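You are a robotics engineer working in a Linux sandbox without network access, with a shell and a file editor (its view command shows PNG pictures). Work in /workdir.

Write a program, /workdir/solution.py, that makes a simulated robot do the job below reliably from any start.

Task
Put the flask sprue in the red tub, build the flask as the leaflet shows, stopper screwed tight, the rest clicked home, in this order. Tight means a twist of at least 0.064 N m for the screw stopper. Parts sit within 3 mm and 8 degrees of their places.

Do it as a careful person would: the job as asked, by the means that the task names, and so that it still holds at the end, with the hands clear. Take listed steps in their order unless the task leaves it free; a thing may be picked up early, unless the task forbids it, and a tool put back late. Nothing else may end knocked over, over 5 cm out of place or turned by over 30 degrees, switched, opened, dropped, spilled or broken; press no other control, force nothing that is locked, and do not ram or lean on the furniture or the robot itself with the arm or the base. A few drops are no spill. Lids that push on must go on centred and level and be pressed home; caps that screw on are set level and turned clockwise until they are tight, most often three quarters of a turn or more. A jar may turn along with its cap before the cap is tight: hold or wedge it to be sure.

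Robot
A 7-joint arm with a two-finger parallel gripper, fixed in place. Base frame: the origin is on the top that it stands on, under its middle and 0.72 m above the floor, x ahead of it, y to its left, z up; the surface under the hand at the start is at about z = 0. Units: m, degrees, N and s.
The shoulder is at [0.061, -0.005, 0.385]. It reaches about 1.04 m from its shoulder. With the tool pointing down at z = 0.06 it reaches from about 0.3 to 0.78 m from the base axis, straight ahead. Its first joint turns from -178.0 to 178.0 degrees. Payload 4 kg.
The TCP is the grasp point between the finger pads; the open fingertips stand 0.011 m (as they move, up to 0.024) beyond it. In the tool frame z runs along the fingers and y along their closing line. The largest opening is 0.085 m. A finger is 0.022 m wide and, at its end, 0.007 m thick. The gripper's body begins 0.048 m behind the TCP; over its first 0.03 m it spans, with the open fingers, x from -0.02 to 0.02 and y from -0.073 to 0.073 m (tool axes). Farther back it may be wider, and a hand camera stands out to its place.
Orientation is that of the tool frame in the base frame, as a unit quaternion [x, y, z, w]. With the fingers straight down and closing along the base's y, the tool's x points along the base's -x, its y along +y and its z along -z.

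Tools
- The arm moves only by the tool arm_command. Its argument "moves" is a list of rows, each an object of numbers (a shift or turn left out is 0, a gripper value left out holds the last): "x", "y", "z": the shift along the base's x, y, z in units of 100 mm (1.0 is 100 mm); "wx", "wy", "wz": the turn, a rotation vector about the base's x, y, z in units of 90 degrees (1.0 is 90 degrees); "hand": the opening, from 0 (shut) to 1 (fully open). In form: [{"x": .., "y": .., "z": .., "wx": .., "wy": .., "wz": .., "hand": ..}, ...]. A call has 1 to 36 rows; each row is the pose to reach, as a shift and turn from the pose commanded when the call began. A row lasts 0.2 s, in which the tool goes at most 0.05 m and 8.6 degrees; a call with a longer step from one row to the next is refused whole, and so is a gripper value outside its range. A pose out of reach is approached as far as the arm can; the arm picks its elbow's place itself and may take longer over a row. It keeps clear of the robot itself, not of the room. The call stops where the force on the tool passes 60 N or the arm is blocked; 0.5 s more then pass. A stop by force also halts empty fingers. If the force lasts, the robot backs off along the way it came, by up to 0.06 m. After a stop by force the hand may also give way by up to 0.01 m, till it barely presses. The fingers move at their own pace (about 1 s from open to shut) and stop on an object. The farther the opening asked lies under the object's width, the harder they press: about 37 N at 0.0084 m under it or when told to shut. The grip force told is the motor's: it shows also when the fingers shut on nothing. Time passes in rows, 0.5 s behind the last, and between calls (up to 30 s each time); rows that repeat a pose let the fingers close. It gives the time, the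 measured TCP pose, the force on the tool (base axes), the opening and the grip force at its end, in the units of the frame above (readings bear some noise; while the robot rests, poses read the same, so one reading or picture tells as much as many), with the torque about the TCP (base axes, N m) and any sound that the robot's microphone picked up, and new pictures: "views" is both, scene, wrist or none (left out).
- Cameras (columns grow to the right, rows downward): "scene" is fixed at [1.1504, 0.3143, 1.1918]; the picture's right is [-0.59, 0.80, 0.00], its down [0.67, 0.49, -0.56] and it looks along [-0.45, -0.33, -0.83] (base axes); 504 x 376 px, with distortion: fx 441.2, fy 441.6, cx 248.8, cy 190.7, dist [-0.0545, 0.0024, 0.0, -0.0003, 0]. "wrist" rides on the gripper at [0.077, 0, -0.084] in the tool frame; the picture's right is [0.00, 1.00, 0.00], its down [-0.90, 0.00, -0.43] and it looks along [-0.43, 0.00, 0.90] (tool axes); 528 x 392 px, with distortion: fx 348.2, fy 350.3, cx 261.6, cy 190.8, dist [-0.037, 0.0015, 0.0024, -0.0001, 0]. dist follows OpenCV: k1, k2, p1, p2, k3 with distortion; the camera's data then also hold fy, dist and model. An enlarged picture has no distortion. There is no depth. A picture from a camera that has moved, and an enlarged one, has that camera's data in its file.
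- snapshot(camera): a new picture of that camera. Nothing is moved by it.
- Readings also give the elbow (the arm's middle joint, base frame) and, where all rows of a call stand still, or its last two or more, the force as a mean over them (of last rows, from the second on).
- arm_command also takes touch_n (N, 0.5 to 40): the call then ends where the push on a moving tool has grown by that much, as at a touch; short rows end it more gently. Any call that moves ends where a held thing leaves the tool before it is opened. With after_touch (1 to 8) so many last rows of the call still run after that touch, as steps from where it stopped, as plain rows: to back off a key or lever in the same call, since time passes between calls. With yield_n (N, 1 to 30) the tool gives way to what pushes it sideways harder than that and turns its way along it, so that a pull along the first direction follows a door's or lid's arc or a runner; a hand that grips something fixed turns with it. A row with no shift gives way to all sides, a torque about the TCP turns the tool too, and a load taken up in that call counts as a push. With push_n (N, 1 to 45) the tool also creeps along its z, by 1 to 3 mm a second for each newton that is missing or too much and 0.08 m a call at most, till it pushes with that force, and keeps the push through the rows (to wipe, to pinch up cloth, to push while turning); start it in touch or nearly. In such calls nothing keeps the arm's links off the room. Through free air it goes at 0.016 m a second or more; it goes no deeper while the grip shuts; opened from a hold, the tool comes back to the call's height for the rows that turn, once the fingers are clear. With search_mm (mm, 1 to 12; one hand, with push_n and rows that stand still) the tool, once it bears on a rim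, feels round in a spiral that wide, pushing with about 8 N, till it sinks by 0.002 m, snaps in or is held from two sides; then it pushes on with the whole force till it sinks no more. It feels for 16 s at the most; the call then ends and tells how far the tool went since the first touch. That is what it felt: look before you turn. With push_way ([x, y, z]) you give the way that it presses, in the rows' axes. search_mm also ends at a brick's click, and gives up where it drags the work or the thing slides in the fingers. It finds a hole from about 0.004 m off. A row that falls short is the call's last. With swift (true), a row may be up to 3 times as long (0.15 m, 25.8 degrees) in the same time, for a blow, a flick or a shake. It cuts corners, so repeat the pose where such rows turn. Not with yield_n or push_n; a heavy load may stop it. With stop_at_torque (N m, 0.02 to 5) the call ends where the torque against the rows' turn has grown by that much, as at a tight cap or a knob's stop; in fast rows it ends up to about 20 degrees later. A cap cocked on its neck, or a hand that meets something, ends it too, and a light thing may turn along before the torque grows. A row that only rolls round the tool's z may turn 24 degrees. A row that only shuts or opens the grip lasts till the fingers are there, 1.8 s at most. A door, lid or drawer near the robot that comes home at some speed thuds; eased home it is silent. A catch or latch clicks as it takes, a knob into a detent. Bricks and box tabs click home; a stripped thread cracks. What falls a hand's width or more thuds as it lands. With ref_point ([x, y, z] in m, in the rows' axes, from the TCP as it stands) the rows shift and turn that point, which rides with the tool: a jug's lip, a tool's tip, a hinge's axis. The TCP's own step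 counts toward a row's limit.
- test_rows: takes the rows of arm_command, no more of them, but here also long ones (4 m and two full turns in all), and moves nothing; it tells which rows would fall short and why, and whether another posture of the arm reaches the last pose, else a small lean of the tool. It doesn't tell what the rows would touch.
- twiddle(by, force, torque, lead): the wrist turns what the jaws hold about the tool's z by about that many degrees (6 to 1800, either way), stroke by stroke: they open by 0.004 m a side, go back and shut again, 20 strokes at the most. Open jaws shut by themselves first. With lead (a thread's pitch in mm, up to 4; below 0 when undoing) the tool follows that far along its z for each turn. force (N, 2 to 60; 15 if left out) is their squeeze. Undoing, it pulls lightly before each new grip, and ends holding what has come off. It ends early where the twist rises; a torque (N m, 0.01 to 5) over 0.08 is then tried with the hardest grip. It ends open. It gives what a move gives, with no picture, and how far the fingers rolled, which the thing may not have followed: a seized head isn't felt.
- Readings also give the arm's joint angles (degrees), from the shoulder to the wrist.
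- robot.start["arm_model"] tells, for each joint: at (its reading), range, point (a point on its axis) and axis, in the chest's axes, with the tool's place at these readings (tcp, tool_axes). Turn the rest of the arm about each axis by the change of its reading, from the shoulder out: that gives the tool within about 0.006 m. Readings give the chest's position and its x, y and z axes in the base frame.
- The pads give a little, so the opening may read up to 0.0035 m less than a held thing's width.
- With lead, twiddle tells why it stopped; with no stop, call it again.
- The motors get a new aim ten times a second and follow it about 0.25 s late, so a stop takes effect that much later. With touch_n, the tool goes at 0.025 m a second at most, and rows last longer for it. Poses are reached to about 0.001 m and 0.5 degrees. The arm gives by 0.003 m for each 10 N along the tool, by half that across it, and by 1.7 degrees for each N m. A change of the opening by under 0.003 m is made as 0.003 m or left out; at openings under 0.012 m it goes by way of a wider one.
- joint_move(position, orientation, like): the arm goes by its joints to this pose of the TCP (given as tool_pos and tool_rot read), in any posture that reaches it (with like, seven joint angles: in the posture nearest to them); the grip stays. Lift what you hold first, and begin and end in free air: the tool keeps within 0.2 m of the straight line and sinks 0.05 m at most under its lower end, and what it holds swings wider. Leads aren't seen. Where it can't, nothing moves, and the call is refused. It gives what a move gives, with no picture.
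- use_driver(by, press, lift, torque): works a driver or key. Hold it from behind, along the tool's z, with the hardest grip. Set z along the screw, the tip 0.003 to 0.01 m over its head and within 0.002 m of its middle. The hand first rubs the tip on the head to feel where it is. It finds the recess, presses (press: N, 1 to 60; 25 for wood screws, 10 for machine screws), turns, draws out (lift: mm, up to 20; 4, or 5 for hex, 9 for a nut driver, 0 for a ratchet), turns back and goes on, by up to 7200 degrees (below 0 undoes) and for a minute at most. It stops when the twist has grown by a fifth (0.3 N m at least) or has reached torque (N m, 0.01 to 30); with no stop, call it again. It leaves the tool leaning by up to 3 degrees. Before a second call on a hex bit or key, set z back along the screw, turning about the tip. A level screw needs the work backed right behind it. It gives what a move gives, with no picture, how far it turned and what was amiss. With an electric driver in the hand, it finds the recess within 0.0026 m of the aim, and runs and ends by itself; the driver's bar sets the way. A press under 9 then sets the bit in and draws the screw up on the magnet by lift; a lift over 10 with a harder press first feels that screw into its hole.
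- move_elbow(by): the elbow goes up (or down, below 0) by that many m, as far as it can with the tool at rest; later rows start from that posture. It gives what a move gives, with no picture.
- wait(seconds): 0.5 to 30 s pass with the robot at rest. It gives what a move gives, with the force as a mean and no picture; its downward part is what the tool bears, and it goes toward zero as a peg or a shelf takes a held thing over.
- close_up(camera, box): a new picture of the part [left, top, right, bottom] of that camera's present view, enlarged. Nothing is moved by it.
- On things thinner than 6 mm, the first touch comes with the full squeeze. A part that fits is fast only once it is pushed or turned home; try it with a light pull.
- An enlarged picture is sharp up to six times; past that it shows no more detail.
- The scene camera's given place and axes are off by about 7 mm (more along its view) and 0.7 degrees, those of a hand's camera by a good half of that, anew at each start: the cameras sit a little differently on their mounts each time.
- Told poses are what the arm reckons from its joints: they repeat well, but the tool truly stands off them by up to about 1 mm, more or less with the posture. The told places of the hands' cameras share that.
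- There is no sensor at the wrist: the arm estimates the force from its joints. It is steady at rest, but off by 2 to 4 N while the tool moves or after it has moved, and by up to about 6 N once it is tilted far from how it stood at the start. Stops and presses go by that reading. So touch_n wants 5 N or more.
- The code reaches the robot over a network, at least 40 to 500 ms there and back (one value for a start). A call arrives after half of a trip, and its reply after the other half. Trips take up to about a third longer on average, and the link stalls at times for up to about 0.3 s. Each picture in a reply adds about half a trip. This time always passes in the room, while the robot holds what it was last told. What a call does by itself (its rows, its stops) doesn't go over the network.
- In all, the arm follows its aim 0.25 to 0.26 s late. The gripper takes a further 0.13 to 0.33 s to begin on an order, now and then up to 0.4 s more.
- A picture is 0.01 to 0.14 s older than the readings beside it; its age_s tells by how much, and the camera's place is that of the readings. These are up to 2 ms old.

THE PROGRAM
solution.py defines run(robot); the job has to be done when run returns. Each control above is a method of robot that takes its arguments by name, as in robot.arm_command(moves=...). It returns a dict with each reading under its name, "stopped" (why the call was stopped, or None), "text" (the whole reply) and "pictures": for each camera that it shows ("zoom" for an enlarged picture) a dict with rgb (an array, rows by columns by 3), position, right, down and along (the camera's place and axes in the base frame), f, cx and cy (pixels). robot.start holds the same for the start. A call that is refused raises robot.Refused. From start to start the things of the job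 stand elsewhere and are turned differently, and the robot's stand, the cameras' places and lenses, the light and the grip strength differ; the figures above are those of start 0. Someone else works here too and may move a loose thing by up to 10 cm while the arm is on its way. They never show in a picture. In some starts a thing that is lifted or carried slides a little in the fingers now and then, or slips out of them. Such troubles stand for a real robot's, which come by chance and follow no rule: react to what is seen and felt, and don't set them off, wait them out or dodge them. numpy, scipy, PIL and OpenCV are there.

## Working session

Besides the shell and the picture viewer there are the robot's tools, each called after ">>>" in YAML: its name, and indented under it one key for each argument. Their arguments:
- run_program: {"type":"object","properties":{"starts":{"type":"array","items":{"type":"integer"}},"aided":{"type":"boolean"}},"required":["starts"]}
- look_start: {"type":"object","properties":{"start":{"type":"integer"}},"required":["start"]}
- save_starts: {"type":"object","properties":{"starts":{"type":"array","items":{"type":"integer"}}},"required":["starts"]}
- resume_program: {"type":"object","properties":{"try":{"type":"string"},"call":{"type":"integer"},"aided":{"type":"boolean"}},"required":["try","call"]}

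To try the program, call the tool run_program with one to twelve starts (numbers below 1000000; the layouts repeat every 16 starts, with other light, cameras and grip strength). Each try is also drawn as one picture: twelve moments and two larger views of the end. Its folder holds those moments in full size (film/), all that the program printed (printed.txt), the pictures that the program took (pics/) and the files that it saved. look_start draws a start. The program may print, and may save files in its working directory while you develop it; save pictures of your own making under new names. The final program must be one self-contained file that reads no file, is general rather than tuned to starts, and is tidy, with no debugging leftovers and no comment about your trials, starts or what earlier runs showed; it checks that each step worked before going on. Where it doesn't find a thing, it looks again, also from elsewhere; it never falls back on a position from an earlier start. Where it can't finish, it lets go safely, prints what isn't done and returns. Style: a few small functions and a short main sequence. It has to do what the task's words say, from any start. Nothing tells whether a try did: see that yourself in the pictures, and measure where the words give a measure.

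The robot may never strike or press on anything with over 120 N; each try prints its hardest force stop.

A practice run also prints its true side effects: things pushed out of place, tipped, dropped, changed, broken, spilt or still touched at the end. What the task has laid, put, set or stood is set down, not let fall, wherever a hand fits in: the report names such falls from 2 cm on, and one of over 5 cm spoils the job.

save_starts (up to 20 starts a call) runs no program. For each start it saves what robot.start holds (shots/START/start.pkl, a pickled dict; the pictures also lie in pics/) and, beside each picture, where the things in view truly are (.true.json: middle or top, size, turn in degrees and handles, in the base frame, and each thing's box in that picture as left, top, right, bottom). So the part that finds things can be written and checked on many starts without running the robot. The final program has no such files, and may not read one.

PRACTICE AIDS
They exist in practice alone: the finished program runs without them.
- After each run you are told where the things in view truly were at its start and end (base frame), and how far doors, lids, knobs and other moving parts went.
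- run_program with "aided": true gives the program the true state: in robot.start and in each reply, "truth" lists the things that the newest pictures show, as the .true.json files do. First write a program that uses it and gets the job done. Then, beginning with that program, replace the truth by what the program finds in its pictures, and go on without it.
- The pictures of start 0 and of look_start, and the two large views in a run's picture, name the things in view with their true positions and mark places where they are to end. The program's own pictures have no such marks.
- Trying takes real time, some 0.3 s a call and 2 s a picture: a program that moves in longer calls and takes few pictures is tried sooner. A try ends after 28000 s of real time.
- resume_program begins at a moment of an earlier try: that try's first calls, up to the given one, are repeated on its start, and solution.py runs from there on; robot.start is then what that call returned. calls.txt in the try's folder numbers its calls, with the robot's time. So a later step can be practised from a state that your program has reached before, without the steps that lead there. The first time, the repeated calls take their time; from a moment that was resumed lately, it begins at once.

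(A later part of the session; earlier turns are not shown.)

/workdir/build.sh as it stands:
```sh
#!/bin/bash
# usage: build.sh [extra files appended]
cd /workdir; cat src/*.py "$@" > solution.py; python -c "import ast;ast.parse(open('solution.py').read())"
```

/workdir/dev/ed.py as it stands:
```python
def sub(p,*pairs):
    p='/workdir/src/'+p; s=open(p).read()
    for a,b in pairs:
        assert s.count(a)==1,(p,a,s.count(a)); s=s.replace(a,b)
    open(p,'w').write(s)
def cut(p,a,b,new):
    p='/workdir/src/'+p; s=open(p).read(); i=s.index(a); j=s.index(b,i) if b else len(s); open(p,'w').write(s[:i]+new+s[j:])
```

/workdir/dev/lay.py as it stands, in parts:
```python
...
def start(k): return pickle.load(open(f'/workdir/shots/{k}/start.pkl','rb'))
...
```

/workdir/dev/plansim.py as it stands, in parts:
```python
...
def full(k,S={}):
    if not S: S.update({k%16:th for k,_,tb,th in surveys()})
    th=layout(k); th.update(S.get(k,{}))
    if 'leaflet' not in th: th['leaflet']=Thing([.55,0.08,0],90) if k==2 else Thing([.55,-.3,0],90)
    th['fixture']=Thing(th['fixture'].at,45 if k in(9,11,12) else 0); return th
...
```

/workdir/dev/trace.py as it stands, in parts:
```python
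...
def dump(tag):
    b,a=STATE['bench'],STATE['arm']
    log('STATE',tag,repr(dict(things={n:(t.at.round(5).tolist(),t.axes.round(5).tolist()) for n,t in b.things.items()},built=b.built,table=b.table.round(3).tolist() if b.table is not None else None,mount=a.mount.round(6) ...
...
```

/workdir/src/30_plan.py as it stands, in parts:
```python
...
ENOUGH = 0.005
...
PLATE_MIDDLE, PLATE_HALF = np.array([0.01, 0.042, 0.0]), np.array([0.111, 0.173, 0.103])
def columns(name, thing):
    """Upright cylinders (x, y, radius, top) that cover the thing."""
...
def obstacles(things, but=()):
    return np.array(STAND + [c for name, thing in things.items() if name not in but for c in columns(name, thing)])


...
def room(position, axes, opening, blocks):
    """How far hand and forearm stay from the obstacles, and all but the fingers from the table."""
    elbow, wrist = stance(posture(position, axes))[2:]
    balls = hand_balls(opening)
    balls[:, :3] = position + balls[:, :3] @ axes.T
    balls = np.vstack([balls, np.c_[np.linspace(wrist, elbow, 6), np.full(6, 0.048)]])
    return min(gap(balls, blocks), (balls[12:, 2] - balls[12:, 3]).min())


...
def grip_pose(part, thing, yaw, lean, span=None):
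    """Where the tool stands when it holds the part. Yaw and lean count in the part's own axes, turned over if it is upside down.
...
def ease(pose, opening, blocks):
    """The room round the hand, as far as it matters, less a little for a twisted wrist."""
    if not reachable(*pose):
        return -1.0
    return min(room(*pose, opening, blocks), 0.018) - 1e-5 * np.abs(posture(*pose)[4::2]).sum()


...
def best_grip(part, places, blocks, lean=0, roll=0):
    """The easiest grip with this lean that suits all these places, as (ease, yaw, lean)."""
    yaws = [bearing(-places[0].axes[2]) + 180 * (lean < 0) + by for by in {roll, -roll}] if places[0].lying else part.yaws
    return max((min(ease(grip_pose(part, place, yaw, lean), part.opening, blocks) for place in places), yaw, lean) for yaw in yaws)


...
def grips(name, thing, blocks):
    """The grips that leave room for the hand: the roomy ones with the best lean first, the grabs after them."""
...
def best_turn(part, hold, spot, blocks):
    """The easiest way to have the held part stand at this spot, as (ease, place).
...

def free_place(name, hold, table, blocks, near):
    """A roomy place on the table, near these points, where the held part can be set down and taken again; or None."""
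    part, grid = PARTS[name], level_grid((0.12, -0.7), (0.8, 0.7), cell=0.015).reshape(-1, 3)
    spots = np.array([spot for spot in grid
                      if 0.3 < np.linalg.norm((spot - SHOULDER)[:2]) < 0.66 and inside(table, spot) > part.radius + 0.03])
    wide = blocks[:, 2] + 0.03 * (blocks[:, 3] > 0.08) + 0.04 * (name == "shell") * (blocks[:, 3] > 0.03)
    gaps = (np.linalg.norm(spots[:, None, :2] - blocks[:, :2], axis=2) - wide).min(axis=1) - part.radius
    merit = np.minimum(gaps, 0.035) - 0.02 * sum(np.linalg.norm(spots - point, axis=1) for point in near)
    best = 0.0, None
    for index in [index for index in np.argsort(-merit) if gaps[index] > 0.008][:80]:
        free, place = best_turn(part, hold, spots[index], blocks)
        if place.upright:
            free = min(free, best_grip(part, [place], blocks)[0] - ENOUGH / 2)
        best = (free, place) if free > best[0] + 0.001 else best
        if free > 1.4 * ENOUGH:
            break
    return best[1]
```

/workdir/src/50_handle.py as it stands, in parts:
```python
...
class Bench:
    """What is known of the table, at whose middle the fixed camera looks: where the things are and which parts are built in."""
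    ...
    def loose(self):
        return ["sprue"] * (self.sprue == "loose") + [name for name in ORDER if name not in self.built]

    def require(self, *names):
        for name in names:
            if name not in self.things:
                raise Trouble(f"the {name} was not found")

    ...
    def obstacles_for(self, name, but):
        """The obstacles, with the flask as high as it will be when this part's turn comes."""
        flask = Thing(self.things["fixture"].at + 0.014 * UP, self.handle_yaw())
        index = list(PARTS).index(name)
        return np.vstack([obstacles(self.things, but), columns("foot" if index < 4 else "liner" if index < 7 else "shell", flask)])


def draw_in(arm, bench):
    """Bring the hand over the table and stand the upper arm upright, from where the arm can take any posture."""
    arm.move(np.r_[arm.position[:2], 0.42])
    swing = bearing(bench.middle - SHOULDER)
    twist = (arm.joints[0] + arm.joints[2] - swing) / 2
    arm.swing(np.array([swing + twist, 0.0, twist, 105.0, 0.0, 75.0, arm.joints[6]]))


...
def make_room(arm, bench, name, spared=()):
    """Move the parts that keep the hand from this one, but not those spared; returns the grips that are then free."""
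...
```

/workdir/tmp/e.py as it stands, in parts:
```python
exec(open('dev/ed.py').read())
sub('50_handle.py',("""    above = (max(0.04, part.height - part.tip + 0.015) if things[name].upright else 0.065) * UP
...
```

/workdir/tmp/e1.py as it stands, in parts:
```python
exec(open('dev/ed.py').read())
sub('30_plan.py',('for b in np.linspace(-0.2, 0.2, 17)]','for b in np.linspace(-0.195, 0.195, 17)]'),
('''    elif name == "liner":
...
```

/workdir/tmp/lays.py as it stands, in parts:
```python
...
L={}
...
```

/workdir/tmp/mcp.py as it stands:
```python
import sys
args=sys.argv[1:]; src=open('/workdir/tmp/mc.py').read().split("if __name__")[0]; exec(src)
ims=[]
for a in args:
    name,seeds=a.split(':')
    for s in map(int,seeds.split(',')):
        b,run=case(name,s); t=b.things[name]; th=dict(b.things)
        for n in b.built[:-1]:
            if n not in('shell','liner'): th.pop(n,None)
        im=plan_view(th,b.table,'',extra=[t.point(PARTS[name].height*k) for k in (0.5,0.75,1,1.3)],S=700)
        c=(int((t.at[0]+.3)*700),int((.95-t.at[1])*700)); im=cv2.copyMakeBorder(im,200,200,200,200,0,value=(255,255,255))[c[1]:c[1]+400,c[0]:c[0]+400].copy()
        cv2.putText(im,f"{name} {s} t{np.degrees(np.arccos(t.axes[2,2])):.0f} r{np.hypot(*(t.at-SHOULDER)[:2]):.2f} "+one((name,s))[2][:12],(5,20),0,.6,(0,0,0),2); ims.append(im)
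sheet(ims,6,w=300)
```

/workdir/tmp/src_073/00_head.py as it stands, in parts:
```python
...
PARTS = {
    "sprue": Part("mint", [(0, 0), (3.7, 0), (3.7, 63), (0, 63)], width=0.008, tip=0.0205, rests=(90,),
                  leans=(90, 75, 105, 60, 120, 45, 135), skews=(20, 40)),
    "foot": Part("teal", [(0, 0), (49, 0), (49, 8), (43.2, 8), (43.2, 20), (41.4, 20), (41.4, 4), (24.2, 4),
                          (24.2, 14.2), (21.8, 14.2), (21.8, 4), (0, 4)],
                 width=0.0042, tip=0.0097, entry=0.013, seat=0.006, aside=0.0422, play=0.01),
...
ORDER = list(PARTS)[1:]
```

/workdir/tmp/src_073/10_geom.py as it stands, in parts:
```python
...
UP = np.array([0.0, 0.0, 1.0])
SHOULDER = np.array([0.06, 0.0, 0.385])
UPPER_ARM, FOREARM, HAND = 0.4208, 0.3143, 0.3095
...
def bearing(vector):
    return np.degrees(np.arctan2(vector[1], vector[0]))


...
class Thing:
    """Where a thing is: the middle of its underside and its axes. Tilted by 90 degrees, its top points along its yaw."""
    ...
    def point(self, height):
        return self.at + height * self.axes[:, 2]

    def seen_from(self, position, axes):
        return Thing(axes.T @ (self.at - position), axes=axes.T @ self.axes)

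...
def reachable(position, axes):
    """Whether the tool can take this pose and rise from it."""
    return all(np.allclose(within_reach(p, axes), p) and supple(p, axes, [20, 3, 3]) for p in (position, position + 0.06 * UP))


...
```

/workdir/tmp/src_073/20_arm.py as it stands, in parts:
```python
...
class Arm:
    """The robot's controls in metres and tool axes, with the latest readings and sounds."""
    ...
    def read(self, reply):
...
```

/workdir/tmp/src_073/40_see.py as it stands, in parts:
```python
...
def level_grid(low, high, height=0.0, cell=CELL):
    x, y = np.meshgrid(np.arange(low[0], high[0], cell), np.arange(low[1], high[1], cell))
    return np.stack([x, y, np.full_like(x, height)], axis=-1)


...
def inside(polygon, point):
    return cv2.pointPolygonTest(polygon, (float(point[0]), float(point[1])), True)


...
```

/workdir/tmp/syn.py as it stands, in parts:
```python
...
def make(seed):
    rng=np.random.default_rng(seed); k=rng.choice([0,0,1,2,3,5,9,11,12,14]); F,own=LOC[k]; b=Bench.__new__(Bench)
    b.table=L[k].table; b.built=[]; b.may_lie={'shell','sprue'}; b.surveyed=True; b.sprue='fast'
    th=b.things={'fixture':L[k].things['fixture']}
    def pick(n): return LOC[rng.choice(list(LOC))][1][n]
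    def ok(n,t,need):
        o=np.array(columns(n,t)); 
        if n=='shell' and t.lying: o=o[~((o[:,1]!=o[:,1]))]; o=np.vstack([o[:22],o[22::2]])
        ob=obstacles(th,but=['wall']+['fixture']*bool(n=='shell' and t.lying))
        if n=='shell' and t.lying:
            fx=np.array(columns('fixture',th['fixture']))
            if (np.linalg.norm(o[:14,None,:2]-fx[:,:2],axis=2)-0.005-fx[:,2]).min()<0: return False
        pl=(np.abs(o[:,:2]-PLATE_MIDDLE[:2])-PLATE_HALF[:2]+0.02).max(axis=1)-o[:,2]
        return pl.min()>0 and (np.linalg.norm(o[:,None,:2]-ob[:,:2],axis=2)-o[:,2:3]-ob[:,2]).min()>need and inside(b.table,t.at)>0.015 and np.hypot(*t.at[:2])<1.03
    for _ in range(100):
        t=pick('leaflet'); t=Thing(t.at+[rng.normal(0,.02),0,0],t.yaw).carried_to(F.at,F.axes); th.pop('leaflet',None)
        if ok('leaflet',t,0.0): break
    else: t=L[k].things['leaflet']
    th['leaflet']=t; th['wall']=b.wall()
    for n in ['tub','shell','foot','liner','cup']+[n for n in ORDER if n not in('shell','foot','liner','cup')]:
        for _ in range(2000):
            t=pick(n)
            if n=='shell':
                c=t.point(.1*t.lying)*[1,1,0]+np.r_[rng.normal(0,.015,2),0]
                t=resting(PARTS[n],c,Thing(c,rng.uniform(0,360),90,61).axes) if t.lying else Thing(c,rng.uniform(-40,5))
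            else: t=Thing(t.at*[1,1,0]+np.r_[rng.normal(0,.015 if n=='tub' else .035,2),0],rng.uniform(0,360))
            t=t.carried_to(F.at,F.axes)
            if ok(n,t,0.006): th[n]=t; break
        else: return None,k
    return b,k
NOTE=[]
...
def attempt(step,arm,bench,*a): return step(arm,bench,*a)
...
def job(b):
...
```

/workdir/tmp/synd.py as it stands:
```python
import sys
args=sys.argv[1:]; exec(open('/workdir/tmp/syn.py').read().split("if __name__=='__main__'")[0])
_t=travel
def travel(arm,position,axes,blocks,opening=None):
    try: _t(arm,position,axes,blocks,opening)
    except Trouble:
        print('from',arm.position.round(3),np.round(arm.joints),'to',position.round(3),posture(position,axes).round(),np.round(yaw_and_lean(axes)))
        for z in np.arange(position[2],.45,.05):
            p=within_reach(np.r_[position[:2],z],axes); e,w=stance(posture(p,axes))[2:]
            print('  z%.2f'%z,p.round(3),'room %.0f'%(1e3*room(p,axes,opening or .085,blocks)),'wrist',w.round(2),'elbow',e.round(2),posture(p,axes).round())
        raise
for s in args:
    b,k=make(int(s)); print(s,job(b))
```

```bash
cd /workdir; export OMP_NUM_THREADS=1 OPENBLAS_NUM_THREADS=1; python - <<'E'
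exec(open('dev/ed.py').read())
sub('30_plan.py',
("\"\"\"How far hand and forearm stay from the obstacles,","\"\"\"How far hand and arm stay from the obstacles,"),
("""    balls = np.vstack([balls, np.c_[np.linspace(wrist, elbow, 6), np.full(6, 0.048)]])
""","""    links = np.vstack([np.linspace(wrist, elbow, 6), np.linspace(elbow, SHOULDER + UPPER_ARM * UP, 8)])
    balls = np.vstack([balls, np.c_[links, np.full(len(links), 0.048)]])
"""))
E
python tmp/synd.py 0 13 18 | cut -c1-200; cat > tmp/syn4.py <<'E'
exec(open('/workdir/tmp/syn.py').read().split("if __name__=='__main__'")[0])
b,k=make(4); print(job(b)); th=b.things; part=PARTS['foot']
print(np.hypot(*(th['foot'].at-SHOULDER)[:2]))
for _,*grip in make_room(None,b,'foot'):
    hold=th['foot'].seen_from(*grip_pose(part,th['foot'],*grip)); blocks=b.obstacles_for('foot',but=['foot'])
    grid=level_grid((0.12,-0.7),(0.8,0.7),cell=0.03).reshape(-1,3); out=[]
    for s in grid:
        g=(np.linalg.norm(s[:2]-blocks[:,:2],axis=1)-blocks[:,2]).min()-part.radius
        if inside(b.table,s)>part.radius+.01 and g>.005:
            f,pl=best_turn(part,hold,s,blocks); out.append((s[:2].round(2).tolist(),round(np.hypot(*(s-SHOULDER)[:2]),2),round(g*1e3),round(f*1e3),round(best_grip(part,[pl],blocks)[0]*1e3)))
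    print(grip,[o for o in out if o[3]>0 and o[4]>0][:30])
E
python tmp/syn4.py | sed 's/np.float64//g' | cut -c1-900
```

```text
0 ok
13 ok
18 ok
there is no free place for the foot @add_part/put_on/fetch/stage built 0
0.9727758667933719
[0, 60] [([0.42, -0.67], (0.76), 55, 12, 17), ([0.39, -0.64], (0.72), 12, 13, 18), ([0.42, -0.64], (0.73), 34, 9, 18), ([0.45, -0.64], (0.75), 55, 8, 18), ([0.42, -0.61], (0.71), 13, 1, 18), ([0.45, -0.61], (0.72), 34, 12, 18), ([0.48, -0.61], (0.74), 33, 13, 18), ([0.51, -0.61], (0.76), 33, 17, 1), ([0.45, -0.58], (0.7), 13, 2, 18), ([0.27, -0.4], (0.45), 8, 8, 16), ([0.27, -0.37], (0.43), 7, 4, 17)]
```

```bash
cd /workdir; export OMP_NUM_THREADS=1 OPENBLAS_NUM_THREADS=1; cat > tmp/syn48.py <<'E'
import sys
args=sys.argv[1:]; exec(open('/workdir/tmp/syn.py').read().split("if __name__=='__main__'")[0])
for s in args:
    b,k=make(int(s)); th=b.things; print(s,job(b))
    near=sorted([n for n in b.loose() if n in th],key=lambda n:np.linalg.norm(th[n].at-th['shell'].point(.19)))[:5]
    for n in near+['shell']:
        print('  ',n,len(grips(n,th[n],obstacles(th,but=[n]))),{o:len(grips(n,th[n],obstacles(th,but=[n,o]))) for o in near+['shell'] if o!=n})
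E
python tmp/syn48.py 48 6
```

```text
48 the hand cannot get at the button @remove_sprue/take_sprue/stage/make_room/stage/make_room/stage/make_room built 0
   button 0 {'inner cup': 8, 'cup': 0, 'spring': 0, 'shell': 12}
   inner cup 0 {'button': 10, 'cup': 0, 'spring': 0, 'shell': 11}
   cup 2 {'button': 2, 'inner cup': 2, 'spring': 2, 'shell': 6}
   spring 9 {'button': 9, 'inner cup': 9, 'cup': 9, 'shell': 9}
   shell 0 {'button': 0, 'inner cup': 20, 'cup': 0, 'spring': 0}
   shell 0 {'button': 0, 'inner cup': 20, 'cup': 0, 'spring': 0}
6 the hand cannot get at the shell @remove_sprue/take_sprue/stage/make_room built 0
   gasket 9 {'shell': 12, 'button': 9, 'cup': 9, 'strainer': 9}
   shell 0 {'gasket': 0, 'button': 0, 'cup': 0, 'strainer': 0}
   button 0 {'gasket': 0, 'shell': 3, 'cup': 0, 'strainer': 0}
   cup 11 {'gasket': 11, 'shell': 11, 'button': 11, 'strainer': 11}
   strainer 12 {'gasket': 12, 'shell': 12, 'button': 12, 'cup': 12}
   shell 0 {'gasket': 0, 'button': 0, 'cup': 0, 'strainer': 0}
```

```bash
cd /workdir; export OMP_NUM_THREADS=1 OPENBLAS_NUM_THREADS=1; cat > tmp/gaps.py <<'E'
exec(open('/workdir/tmp/syn.py').read().split("if __name__=='__main__'")[0])
G=[]
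for k,b in L.items():
    th=b.things; small=[n for n in ORDER if n!='shell']
    for n in small:
        for o in small+['tub','fixture','leaflet','plate','edge']:
            if o in small and o<=n: continue
            p=th[n].at[:2]; r=PARTS[n].radius
            if o=='plate': g=(np.abs(p-PLATE_MIDDLE[:2])-PLATE_HALF[:2]).max()-r
            elif o=='edge': g=inside(b.table,p)-r
            else: c=np.array(columns(o,th[o])); g=(np.linalg.norm(c[:,:2]-p,axis=1)-c[:,2]).min()-r
            G.append((o if o not in small else 'part',round(g*1e3),k,n))
for kind in('part','tub','fixture','leaflet','plate','edge'): print(kind,[g[1:] for g in sorted(G) if g[0]==kind][:7])
E
python tmp/gaps.py
```

```text
part [(21, 3, 'cup'), (26, 15, 'collar'), (28, 0, 'gasket'), (28, 12, 'cushion'), (29, 1, 'stopper'), (29, 7, 'cushion'), (31, 11, 'button')]
tub [(29, 3, 'spring'), (46, 12, 'cup'), (48, 5, 'button'), (50, 4, 'cup'), (50, 6, 'cup'), (60, 4, 'spring'), (62, 3, 'cup')]
fixture [(-3, 11, 'cushion'), (-3, 13, 'gasket'), (1, 11, 'inner cup'), (1, 12, 'gasket'), (5, 13, 'button'), (7, 0, 'inner cup'), (7, 14, 'cushion')]
leaflet [(21, 11, 'stopper'), (25, 3, 'cushion'), (25, 10, 'strainer'), (32, 1, 'inner cup'), (32, 10, 'gasket'), (33, 6, 'cushion'), (33, 9, 'stopper')]
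plate [(4, 5, 'cushion'), (5, 4, 'cup'), (41, 5, 'liner'), (43, 13, 'spring'), (53, 6, 'cup'), (57, 8, 'cup'), (71, 10, 'cup')]
edge [(-25, 3, 'gasket'), (0, 3, 'stopper'), (1, 13, 'foot'), (8, 3, 'inner cup'), (10, 7, 'inner cup'), (11, 15, 'inner cup'), (13, 5, 'strainer')]
```

```bash
cd /workdir; export OMP_NUM_THREADS=1 OPENBLAS_NUM_THREADS=1; python - <<'E'
exec(open('dev/ed.py').read())
cut('30_plan.py','def free_place(',None,'''def free_place(name, hold, table, blocks, near):
    """A roomy place on the table, near these points, where the held part can be set down and taken again; or None."""
    part, grid = PARTS[name], level_grid((-0.7, -0.75), (0.8, 0.75), cell=0.015).reshape(-1, 3)
    out = np.linalg.norm((grid - SHOULDER)[:, :2], axis=1)
    spots = np.array([spot for spot in grid[(out > 0.3) & (out < (0.66 if name == "shell" else 0.73))]
                      if inside(table, spot) > part.radius + 0.03])
    wide = blocks[:, 2] + 0.03 * (blocks[:, 3] > 0.08) + 0.04 * (name == "shell") * (blocks[:, 3] > 0.03)
    gaps = (np.linalg.norm(spots[:, None, :2] - blocks[:, :2], axis=2) - wide).min(axis=1) - part.radius
    far = np.linalg.norm((spots - SHOULDER)[:, :2], axis=1) > 0.66
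    merit = np.minimum(gaps, 0.035) - 0.02 * sum(np.linalg.norm(spots - point, axis=1) for point in near) - 0.02 * far
    best, spots = (0.0, None), spots[[index for index in np.argsort(-merit) if gaps[index] > 0.008]]
    while len(spots) and best[0] < 1.4 * ENOUGH:
        free, place = best_turn(part, hold, spots[0], blocks)
        if place.upright:
            free = min(free, best_grip(part, [place], blocks)[0] - ENOUGH / 2)
        best = (free, place) if free > best[0] + 0.001 else best
        spots = spots[np.linalg.norm(spots - spots[0], axis=1) > np.clip(-free, 0.01, 0.04)]
    return best[1]


''')
s=open('tmp/syn.py').read()
s=s.replace("-PLATE_HALF[:2]+0.02).max","-PLATE_HALF[:2]-0.003).max")
s=s.replace("        return pl.min()>0 and","        wide=[c for m,x in th.items() if m not in('wall','fixture','shell') for c in columns(m,x)]\n        if n not in('leaflet','shell') and (np.linalg.norm(o[:,None,:2]-np.array(wide)[:,:2],axis=2)-o[:,2:3]-np.array(wide)[:,2]).min()<.021: return False\n        return pl.min()>0 and")
s=s.replace("if ok(n,t,0.006)","if ok(n,t,0.001)")
open('tmp/syn.py','w').write(s)
E
tail -30 src/30_plan.py | head -8; time timeout 570 python tmp/syn.py 100 250 2>&1 | cut -c1-220 | tail -50
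```

```text
    across, aside, along = hold.axes[:, 2]
    if abs(aside) < 0.1 and (np.linalg.norm(hold.point(part.tip)) < 0.04 if part.height > 0.1 else along < -0.3):
        axes = np.eye(3)
    elif along > 0.9:
        axes = turn([1, 0, 0], 180)
    else:
        axes = attitude(0, np.degrees(np.arctan(along / across)) if abs(across) > 0.2 else 0) @ hold.axes
    return max((free(resting(part, spot, turn(UP, yaw) @ axes)) for yaw in range(0, 360, 15)), key=lambda pair: pair[0])
100 11 the hand cannot get at the strainer @clear_fixture/stage/make_room built 2 1 >foot []
101 2 ok 5 >shell>liner>spring []
109 5 ok 6 >foot>collar>strainer>stopper ["range ['pick_up', 'stage', 'fetch'] 0 [ -61.   10. -178.]", "range ['pick_up', 'stage', 'fetch'] 0 [-56.  10. 178.]"]
128 11 the hand cannot get at the collar @clear_fixture/stage/make_room built 2 1  []
139 3 the hand cannot get at the shell @remove_sprue/take_sprue/stage/make_room built 0 0  []
150 5 ok 7 >shell>cushion>liner>spring ["range ['pick_up', 'stage', 'take_sprue'] 13 [ 141.   52. -117.]"]
187 5 the hand cannot get at the collar @clear_fixture/stage/make_room built 2 2 >shell>foot>cushion []
199 3 the hand cannot get at the shell @remove_sprue/take_sprue/stage/make_room built 0 0  []
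242 11 the hand cannot get at the collar @clear_fixture/stage/make_room built 2 1  []
150 bad 6 staged 4.4
real	7m37.973s
user	14m56.016s
sys	0m3.357s
```

```bash
cd /workdir; export OMP_NUM_THREADS=1 OPENBLAS_NUM_THREADS=1; python tmp/synp.py 100 128 139 187 199 242
```

```text
(no output)
```

View /workdir/tmp/a.png

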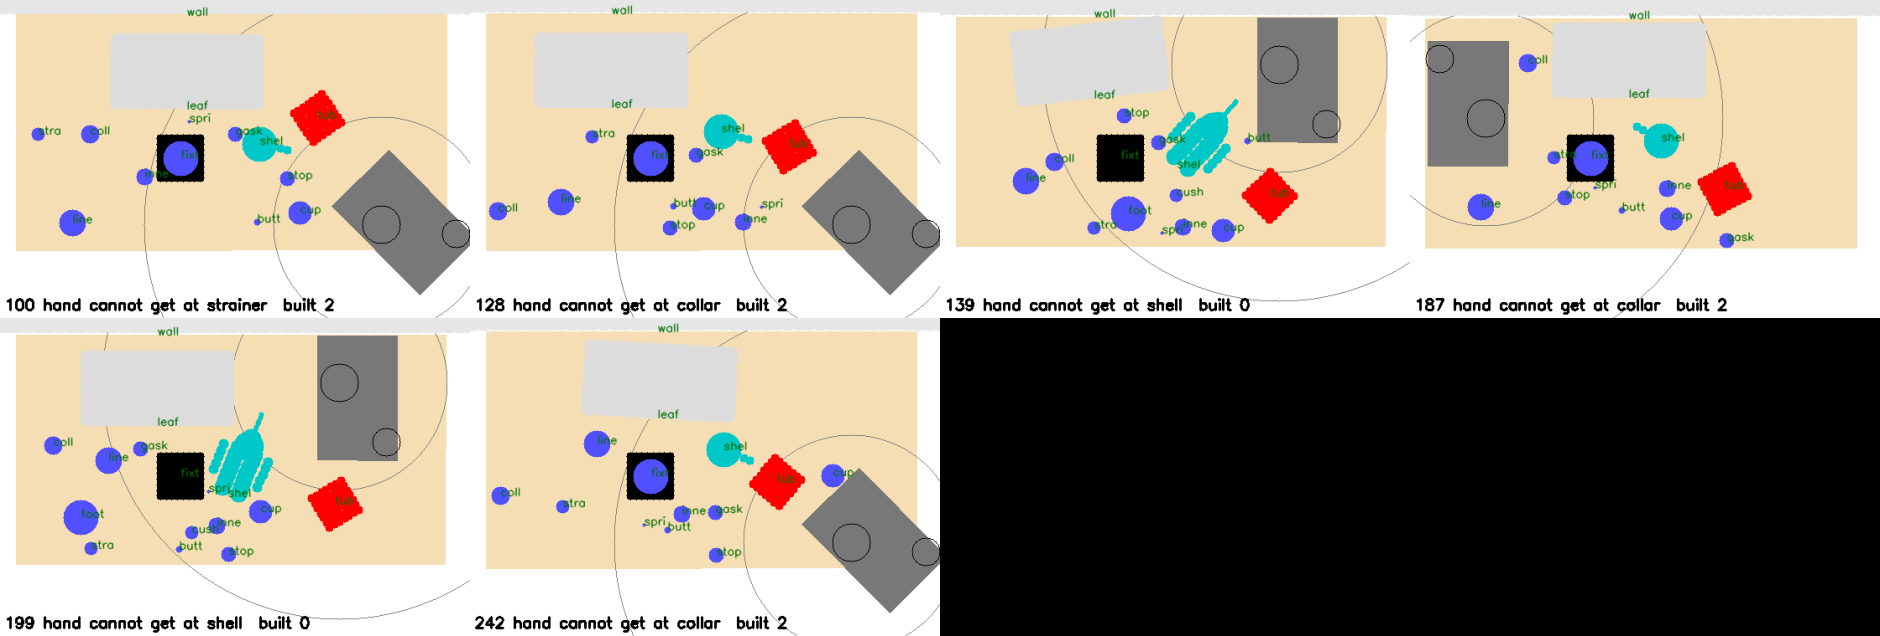

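```bash
cd /workdir; export OMP_NUM_THREADS=1 OPENBLAS_NUM_THREADS=1; cat > tmp/syn6.py <<'E'
exec(open('/workdir/tmp/syn.py').read().split("if __name__=='__main__'")[0])
part=PARTS['shell']
for s in (139,199,6):
    b,k=make(s); th=b.things; t=th['shell']
    if not t.lying: continue
    ob=obstacles(th,but=ORDER); print(s,'neck r %.3f'%np.hypot(*(t.point(.19)-SHOULDER)[:2]))
    for roll in (0,20,30,40,52,-20,-30,-40,-52):
        print('  ',roll,[(lean,round(ease(grip_pose(part,t,bearing(-t.axes[2])+180*(lean<0)+roll,lean),part.opening,ob)*1e3)) for lean in (80,-80,90,-90,100,-100,110,-110,120,-120) if reachable(*grip_pose(part,t,bearing(-t.axes[2])+180*(lean<0)+roll,lean))])
for n in ORDER:
    print(n,max(r for r in np.arange(.9,1.02,.005) if grips(n,Thing([.06+r,0,0]),obstacles({}))).round(3),end='; ')
E
python tmp/syn6.py; python -c "
import pickle;s=pickle.load(open('shots/156/start.pkl','rb'));print([(j['range']) for j in (s['arm_model']['joints'] if 'joints' in s['arm_model'] else s['arm_model'])])"
```

```text
139 neck r 0.213
   0 [(-110, 18), (-120, 18)]
   20 [(100, 16), (-100, 16), (110, 16), (-110, 17), (120, 16), (-120, 17)]
   30 [(100, 15), (-100, 15), (110, 16), (-110, 17), (120, 16), (-120, 17)]
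   40 [(90, 0), (-90, -1), (100, 5), (-100, 5), (110, 17), (-110, 17), (120, 17), (-120, 17)]
   52 [(80, -24), (-80, -18), (90, -14), (-90, -15), (100, -12), (-100, -12), (110, 3), (-110, -1), (120, 7), (-120, 15)]
   -20 [(100, 16), (-100, 17), (110, 16), (-110, 17), (120, 16), (-120, 18)]
   -30 [(100, 17), (-100, 17), (110, 17), (-110, 17), (120, 17), (-120, 17)]
   -40 [(90, -4), (-90, -4), (100, 17), (-100, 17), (110, 17), (-110, 17), (120, 17), (-120, 17)]
   -52 [(80, -29), (-80, -30), (90, -45), (-90, -45), (100, -17), (-100, -17), (110, 10), (-110, 11), (120, 16), (-120, 16)]
199 neck r 0.275
   0 [(-100, 17), (-110, 17), (-120, 17)]
   20 [(100, 16), (-100, 16), (110, 16), (-110, 17), (120, 16), (-120, 17)]
   30 [(110, 16), (-110, 17), (120, 16), (-120, 17)]
   40 [(100, 16), (-100, 16), (110, 16), (-110, 17), (120, 16), (-120, 17)]
   52 [(100, 2), (-100, 9), (110, 9), (-110, 17), (120, 16), (-120, 16)]
   -20 [(80, -12), (-80, -13), (90, -10), (-90, -5), (100, 0), (-100, 1), (110, 3), (-110, 4), (120, 8), (-120, 9)]
   -30 [(80, -21), (-80, -22), (90, -28), (-90, -13), (100, -10), (-100, -5), (110, 0), (-110, 1), (120, 7), (-120, 8)]
   -40 [(80, -36), (-80, -34), (90, -41), (-90, -15), (100, -19), (-100, -7), (110, -13), (-110, -4), (120, 4), (-120, 5)]
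   -52 [(80, -62), (-80, -62), (90, -46), (-90, -30), (100, -38), (-100, -18), (110, -25), (-110, -7), (120, -14), (-120, -3)]
6 neck r 0.230
   0 [(-110, 18), (-120, 18)]
   20 [(110, 16), (-110, 17), (120, 16), (-120, 17)]
   30 [(110, 16), (-110, 16), (120, 16), (-120, 17)]
   40 [(110, 16), (-110, 16), (120, 16), (-120, 17)]
   52 [(110, 3), (-110, 3), (120, 4), (-120, 16)]
   -20 [(80, -5), (-80, -6), (90, -4), (-90, -4), (100, -1), (-100, 0), (110, 3), (-110, 4), (120, 9), (-120, 10)]
   -30 [(80, -31), (-80, -32), (90, -15), (-90, -14), (100, -20), (-100, -8), (110, -2), (-110, -1), (120, 4), (-120, 5)]
   -40 [(80, -47), (-80, -47), (90, -34), (-90, -27), (100, -39), (-100, -15), (110, -12), (-110, -10), (120, -6), (-120, -6)]
   -52 [(80, -68), (-80, -68), (90, -46), (-90, -39), (100, -45), (-100, -27), (110, -27), (-110, -15), (120, -22), (-120, -7)]
foot 0.975; cushion 0.97; liner 1.0; collar 0.97; strainer 0.975; Traceback (most recent call last):
  File "/workdir/tmp/syn6.py", line 10, in <module>
    print(n,max(r for r in np.arange(.9,1.02,.005) if grips(n,Thing([.06+r,0,0]),obstacles({}))).round(3),end='; ')
            ~~~^^^^^^^^^^^^^^^^^^^^^^^^^^^^^^^^^^^^^^^^^^^^^^^^^^^^^^^^^^^^^^^^^^^^^^^^^^^^^^^^^
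ValueError: max() iterable argument is empty
Traceback (most recent call last):
  File "<string>", line 2, in <module>
    import pickle;s=pickle.load(open('shots/156/start.pkl','rb'));print([(j['range']) for j in (s['arm_model']['joints'] if 'joints' in s['arm_model'] else s['arm_model'])])
                                                                          ~^^^^^^^^^
TypeError: string indices must be integers, not 'str'
```

```bash
cd /workdir; export OMP_NUM_THREADS=1 OPENBLAS_NUM_THREADS=1; cat > tmp/synr.py <<'E'
exec(open('/workdir/tmp/syn.py').read().split("if __name__=='__main__'")[0])
def real(k):
    b=L[k]; b.built=[]; b.sprue='fast'; t=time.time(); r=job(b); return k,r,round(time.time()-t),''.join(NOTE)
if __name__=='__main__':
    for r in Pool(2).imap(real,sorted(L)): print(*r)
E
python tmp/synr.py; time python tmp/mc.py 48
```

```text
0 ok 6 >shell>cushion>liner>collar>strainer>stopper
1 ok 7 >shell>foot>liner>collar>inner cup
2 ok 6 >shell>cushion>collar>spring
3 ok 5 >foot>strainer
4 ok 5 >shell>liner>collar>button>cup
5 ok 6 >shell>cushion>liner>collar>stopper
6 ok 6 >cushion>liner>collar>strainer>stopper>cup
7 ok 5 >shell>liner>collar>strainer>cup
8 ok 7 >shell>cushion>liner>strainer>stopper>cup
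9 ok 6 >shell>cushion>liner>collar
10 ok 6 >shell>cushion>liner>collar>button>cup
11 ok 7 >stopper>liner>collar>strainer>inner cup
12 ok 6 >shell>liner>collar>strainer>spring
13 ok 6 >liner>strainer>spring>button>inner cup
14 ok 6 >shell>foot>liner>spring
15 ok 5 >shell>collar>strainer>cup
sprue 48 bad 11 {'the hand cannot get at the sprue': 7, 'there is no free place for the shell': 4} [0, 2, 3, 6, 12, 13, 14, 18, 26, 28, 44] mean picks 1.1
foot 48 bad 0 {} [] mean picks 1.2
cushion 48 bad 0 {} [] mean picks 2.1
liner 48 bad 3 {'the hand cannot get at the liner': 3} [17, 29, 45] mean picks 2.1
collar 48 bad 0 {} [] mean picks 1.5
strainer 48 bad 1 {'the hand cannot get at the strainer': 1} [6] mean picks 2.2
shell 48 bad 4 {'the hand cannot get at the shell': 4} [2, 10, 26, 46] mean picks 1.9
gasket 45 bad 0 {} [] mean picks 1.1
stopper 45 bad 0 {} [] mean picks 2.2
spring 45 bad 1 {'the hand cannot get at the spring': 1} [28] mean picks 1.9
button 39 bad 2 {'the hand cannot get at the button': 2} [6, 37] mean picks 1.9
inner cup 39 bad 1 {'the hand cannot get at the inner cup': 1} [43] mean picks 2.0
cup 39 bad 0 {} [] mean picks 2.2
real	1m44.005s
user	3m14.953s
sys	0m1.895s
```

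```bash
cd /workdir; export OMP_NUM_THREADS=1 OPENBLAS_NUM_THREADS=1; python tmp/mcp.py sprue:0,2,3,6,12,13,14,18,26,28,44 shell:2,10,26,46 liner:17,29,45
```

```text
(no output)
```

View /workdir/tmp/a.png

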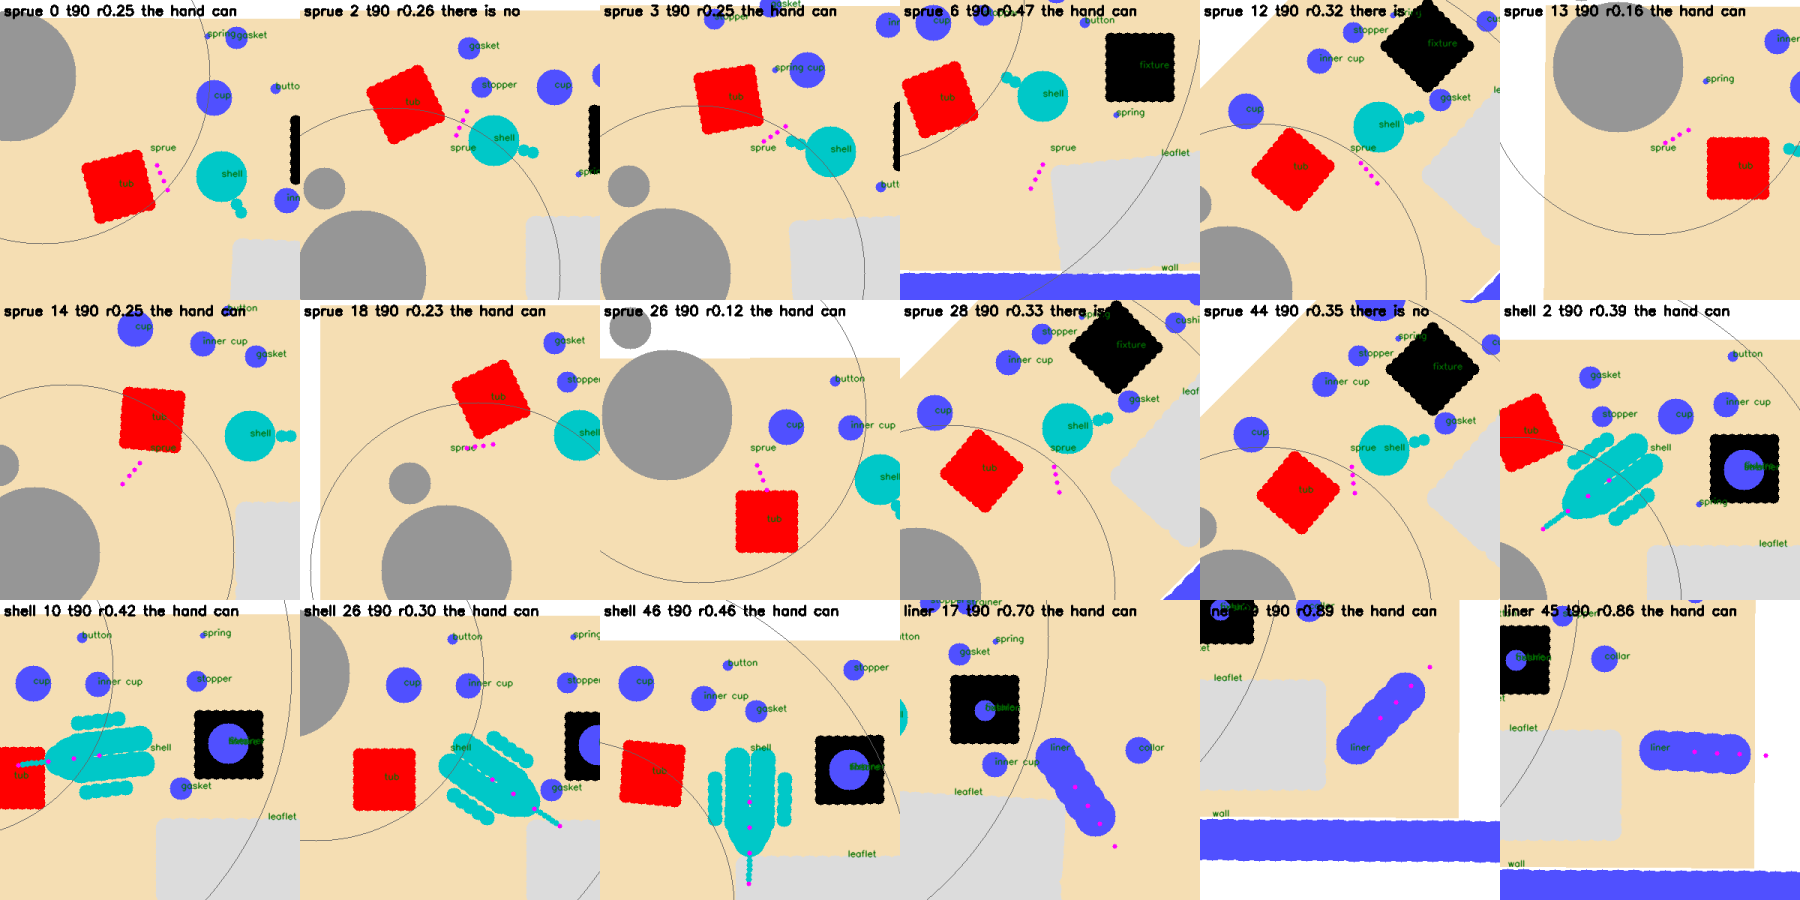

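```bash
cd /workdir; cp -r src tmp/src_075; cat > tmp/surv.py <<'E'
def RESUME(robot):
    arm,bench=Arm(robot),Bench(robot); draw_in(arm,bench); attempt(lambda a,b: b.require(*ORDER), arm, bench); dump('end')
E
./build.sh dev/trace.py tmp/surv.py
```

```text
(no output)
```

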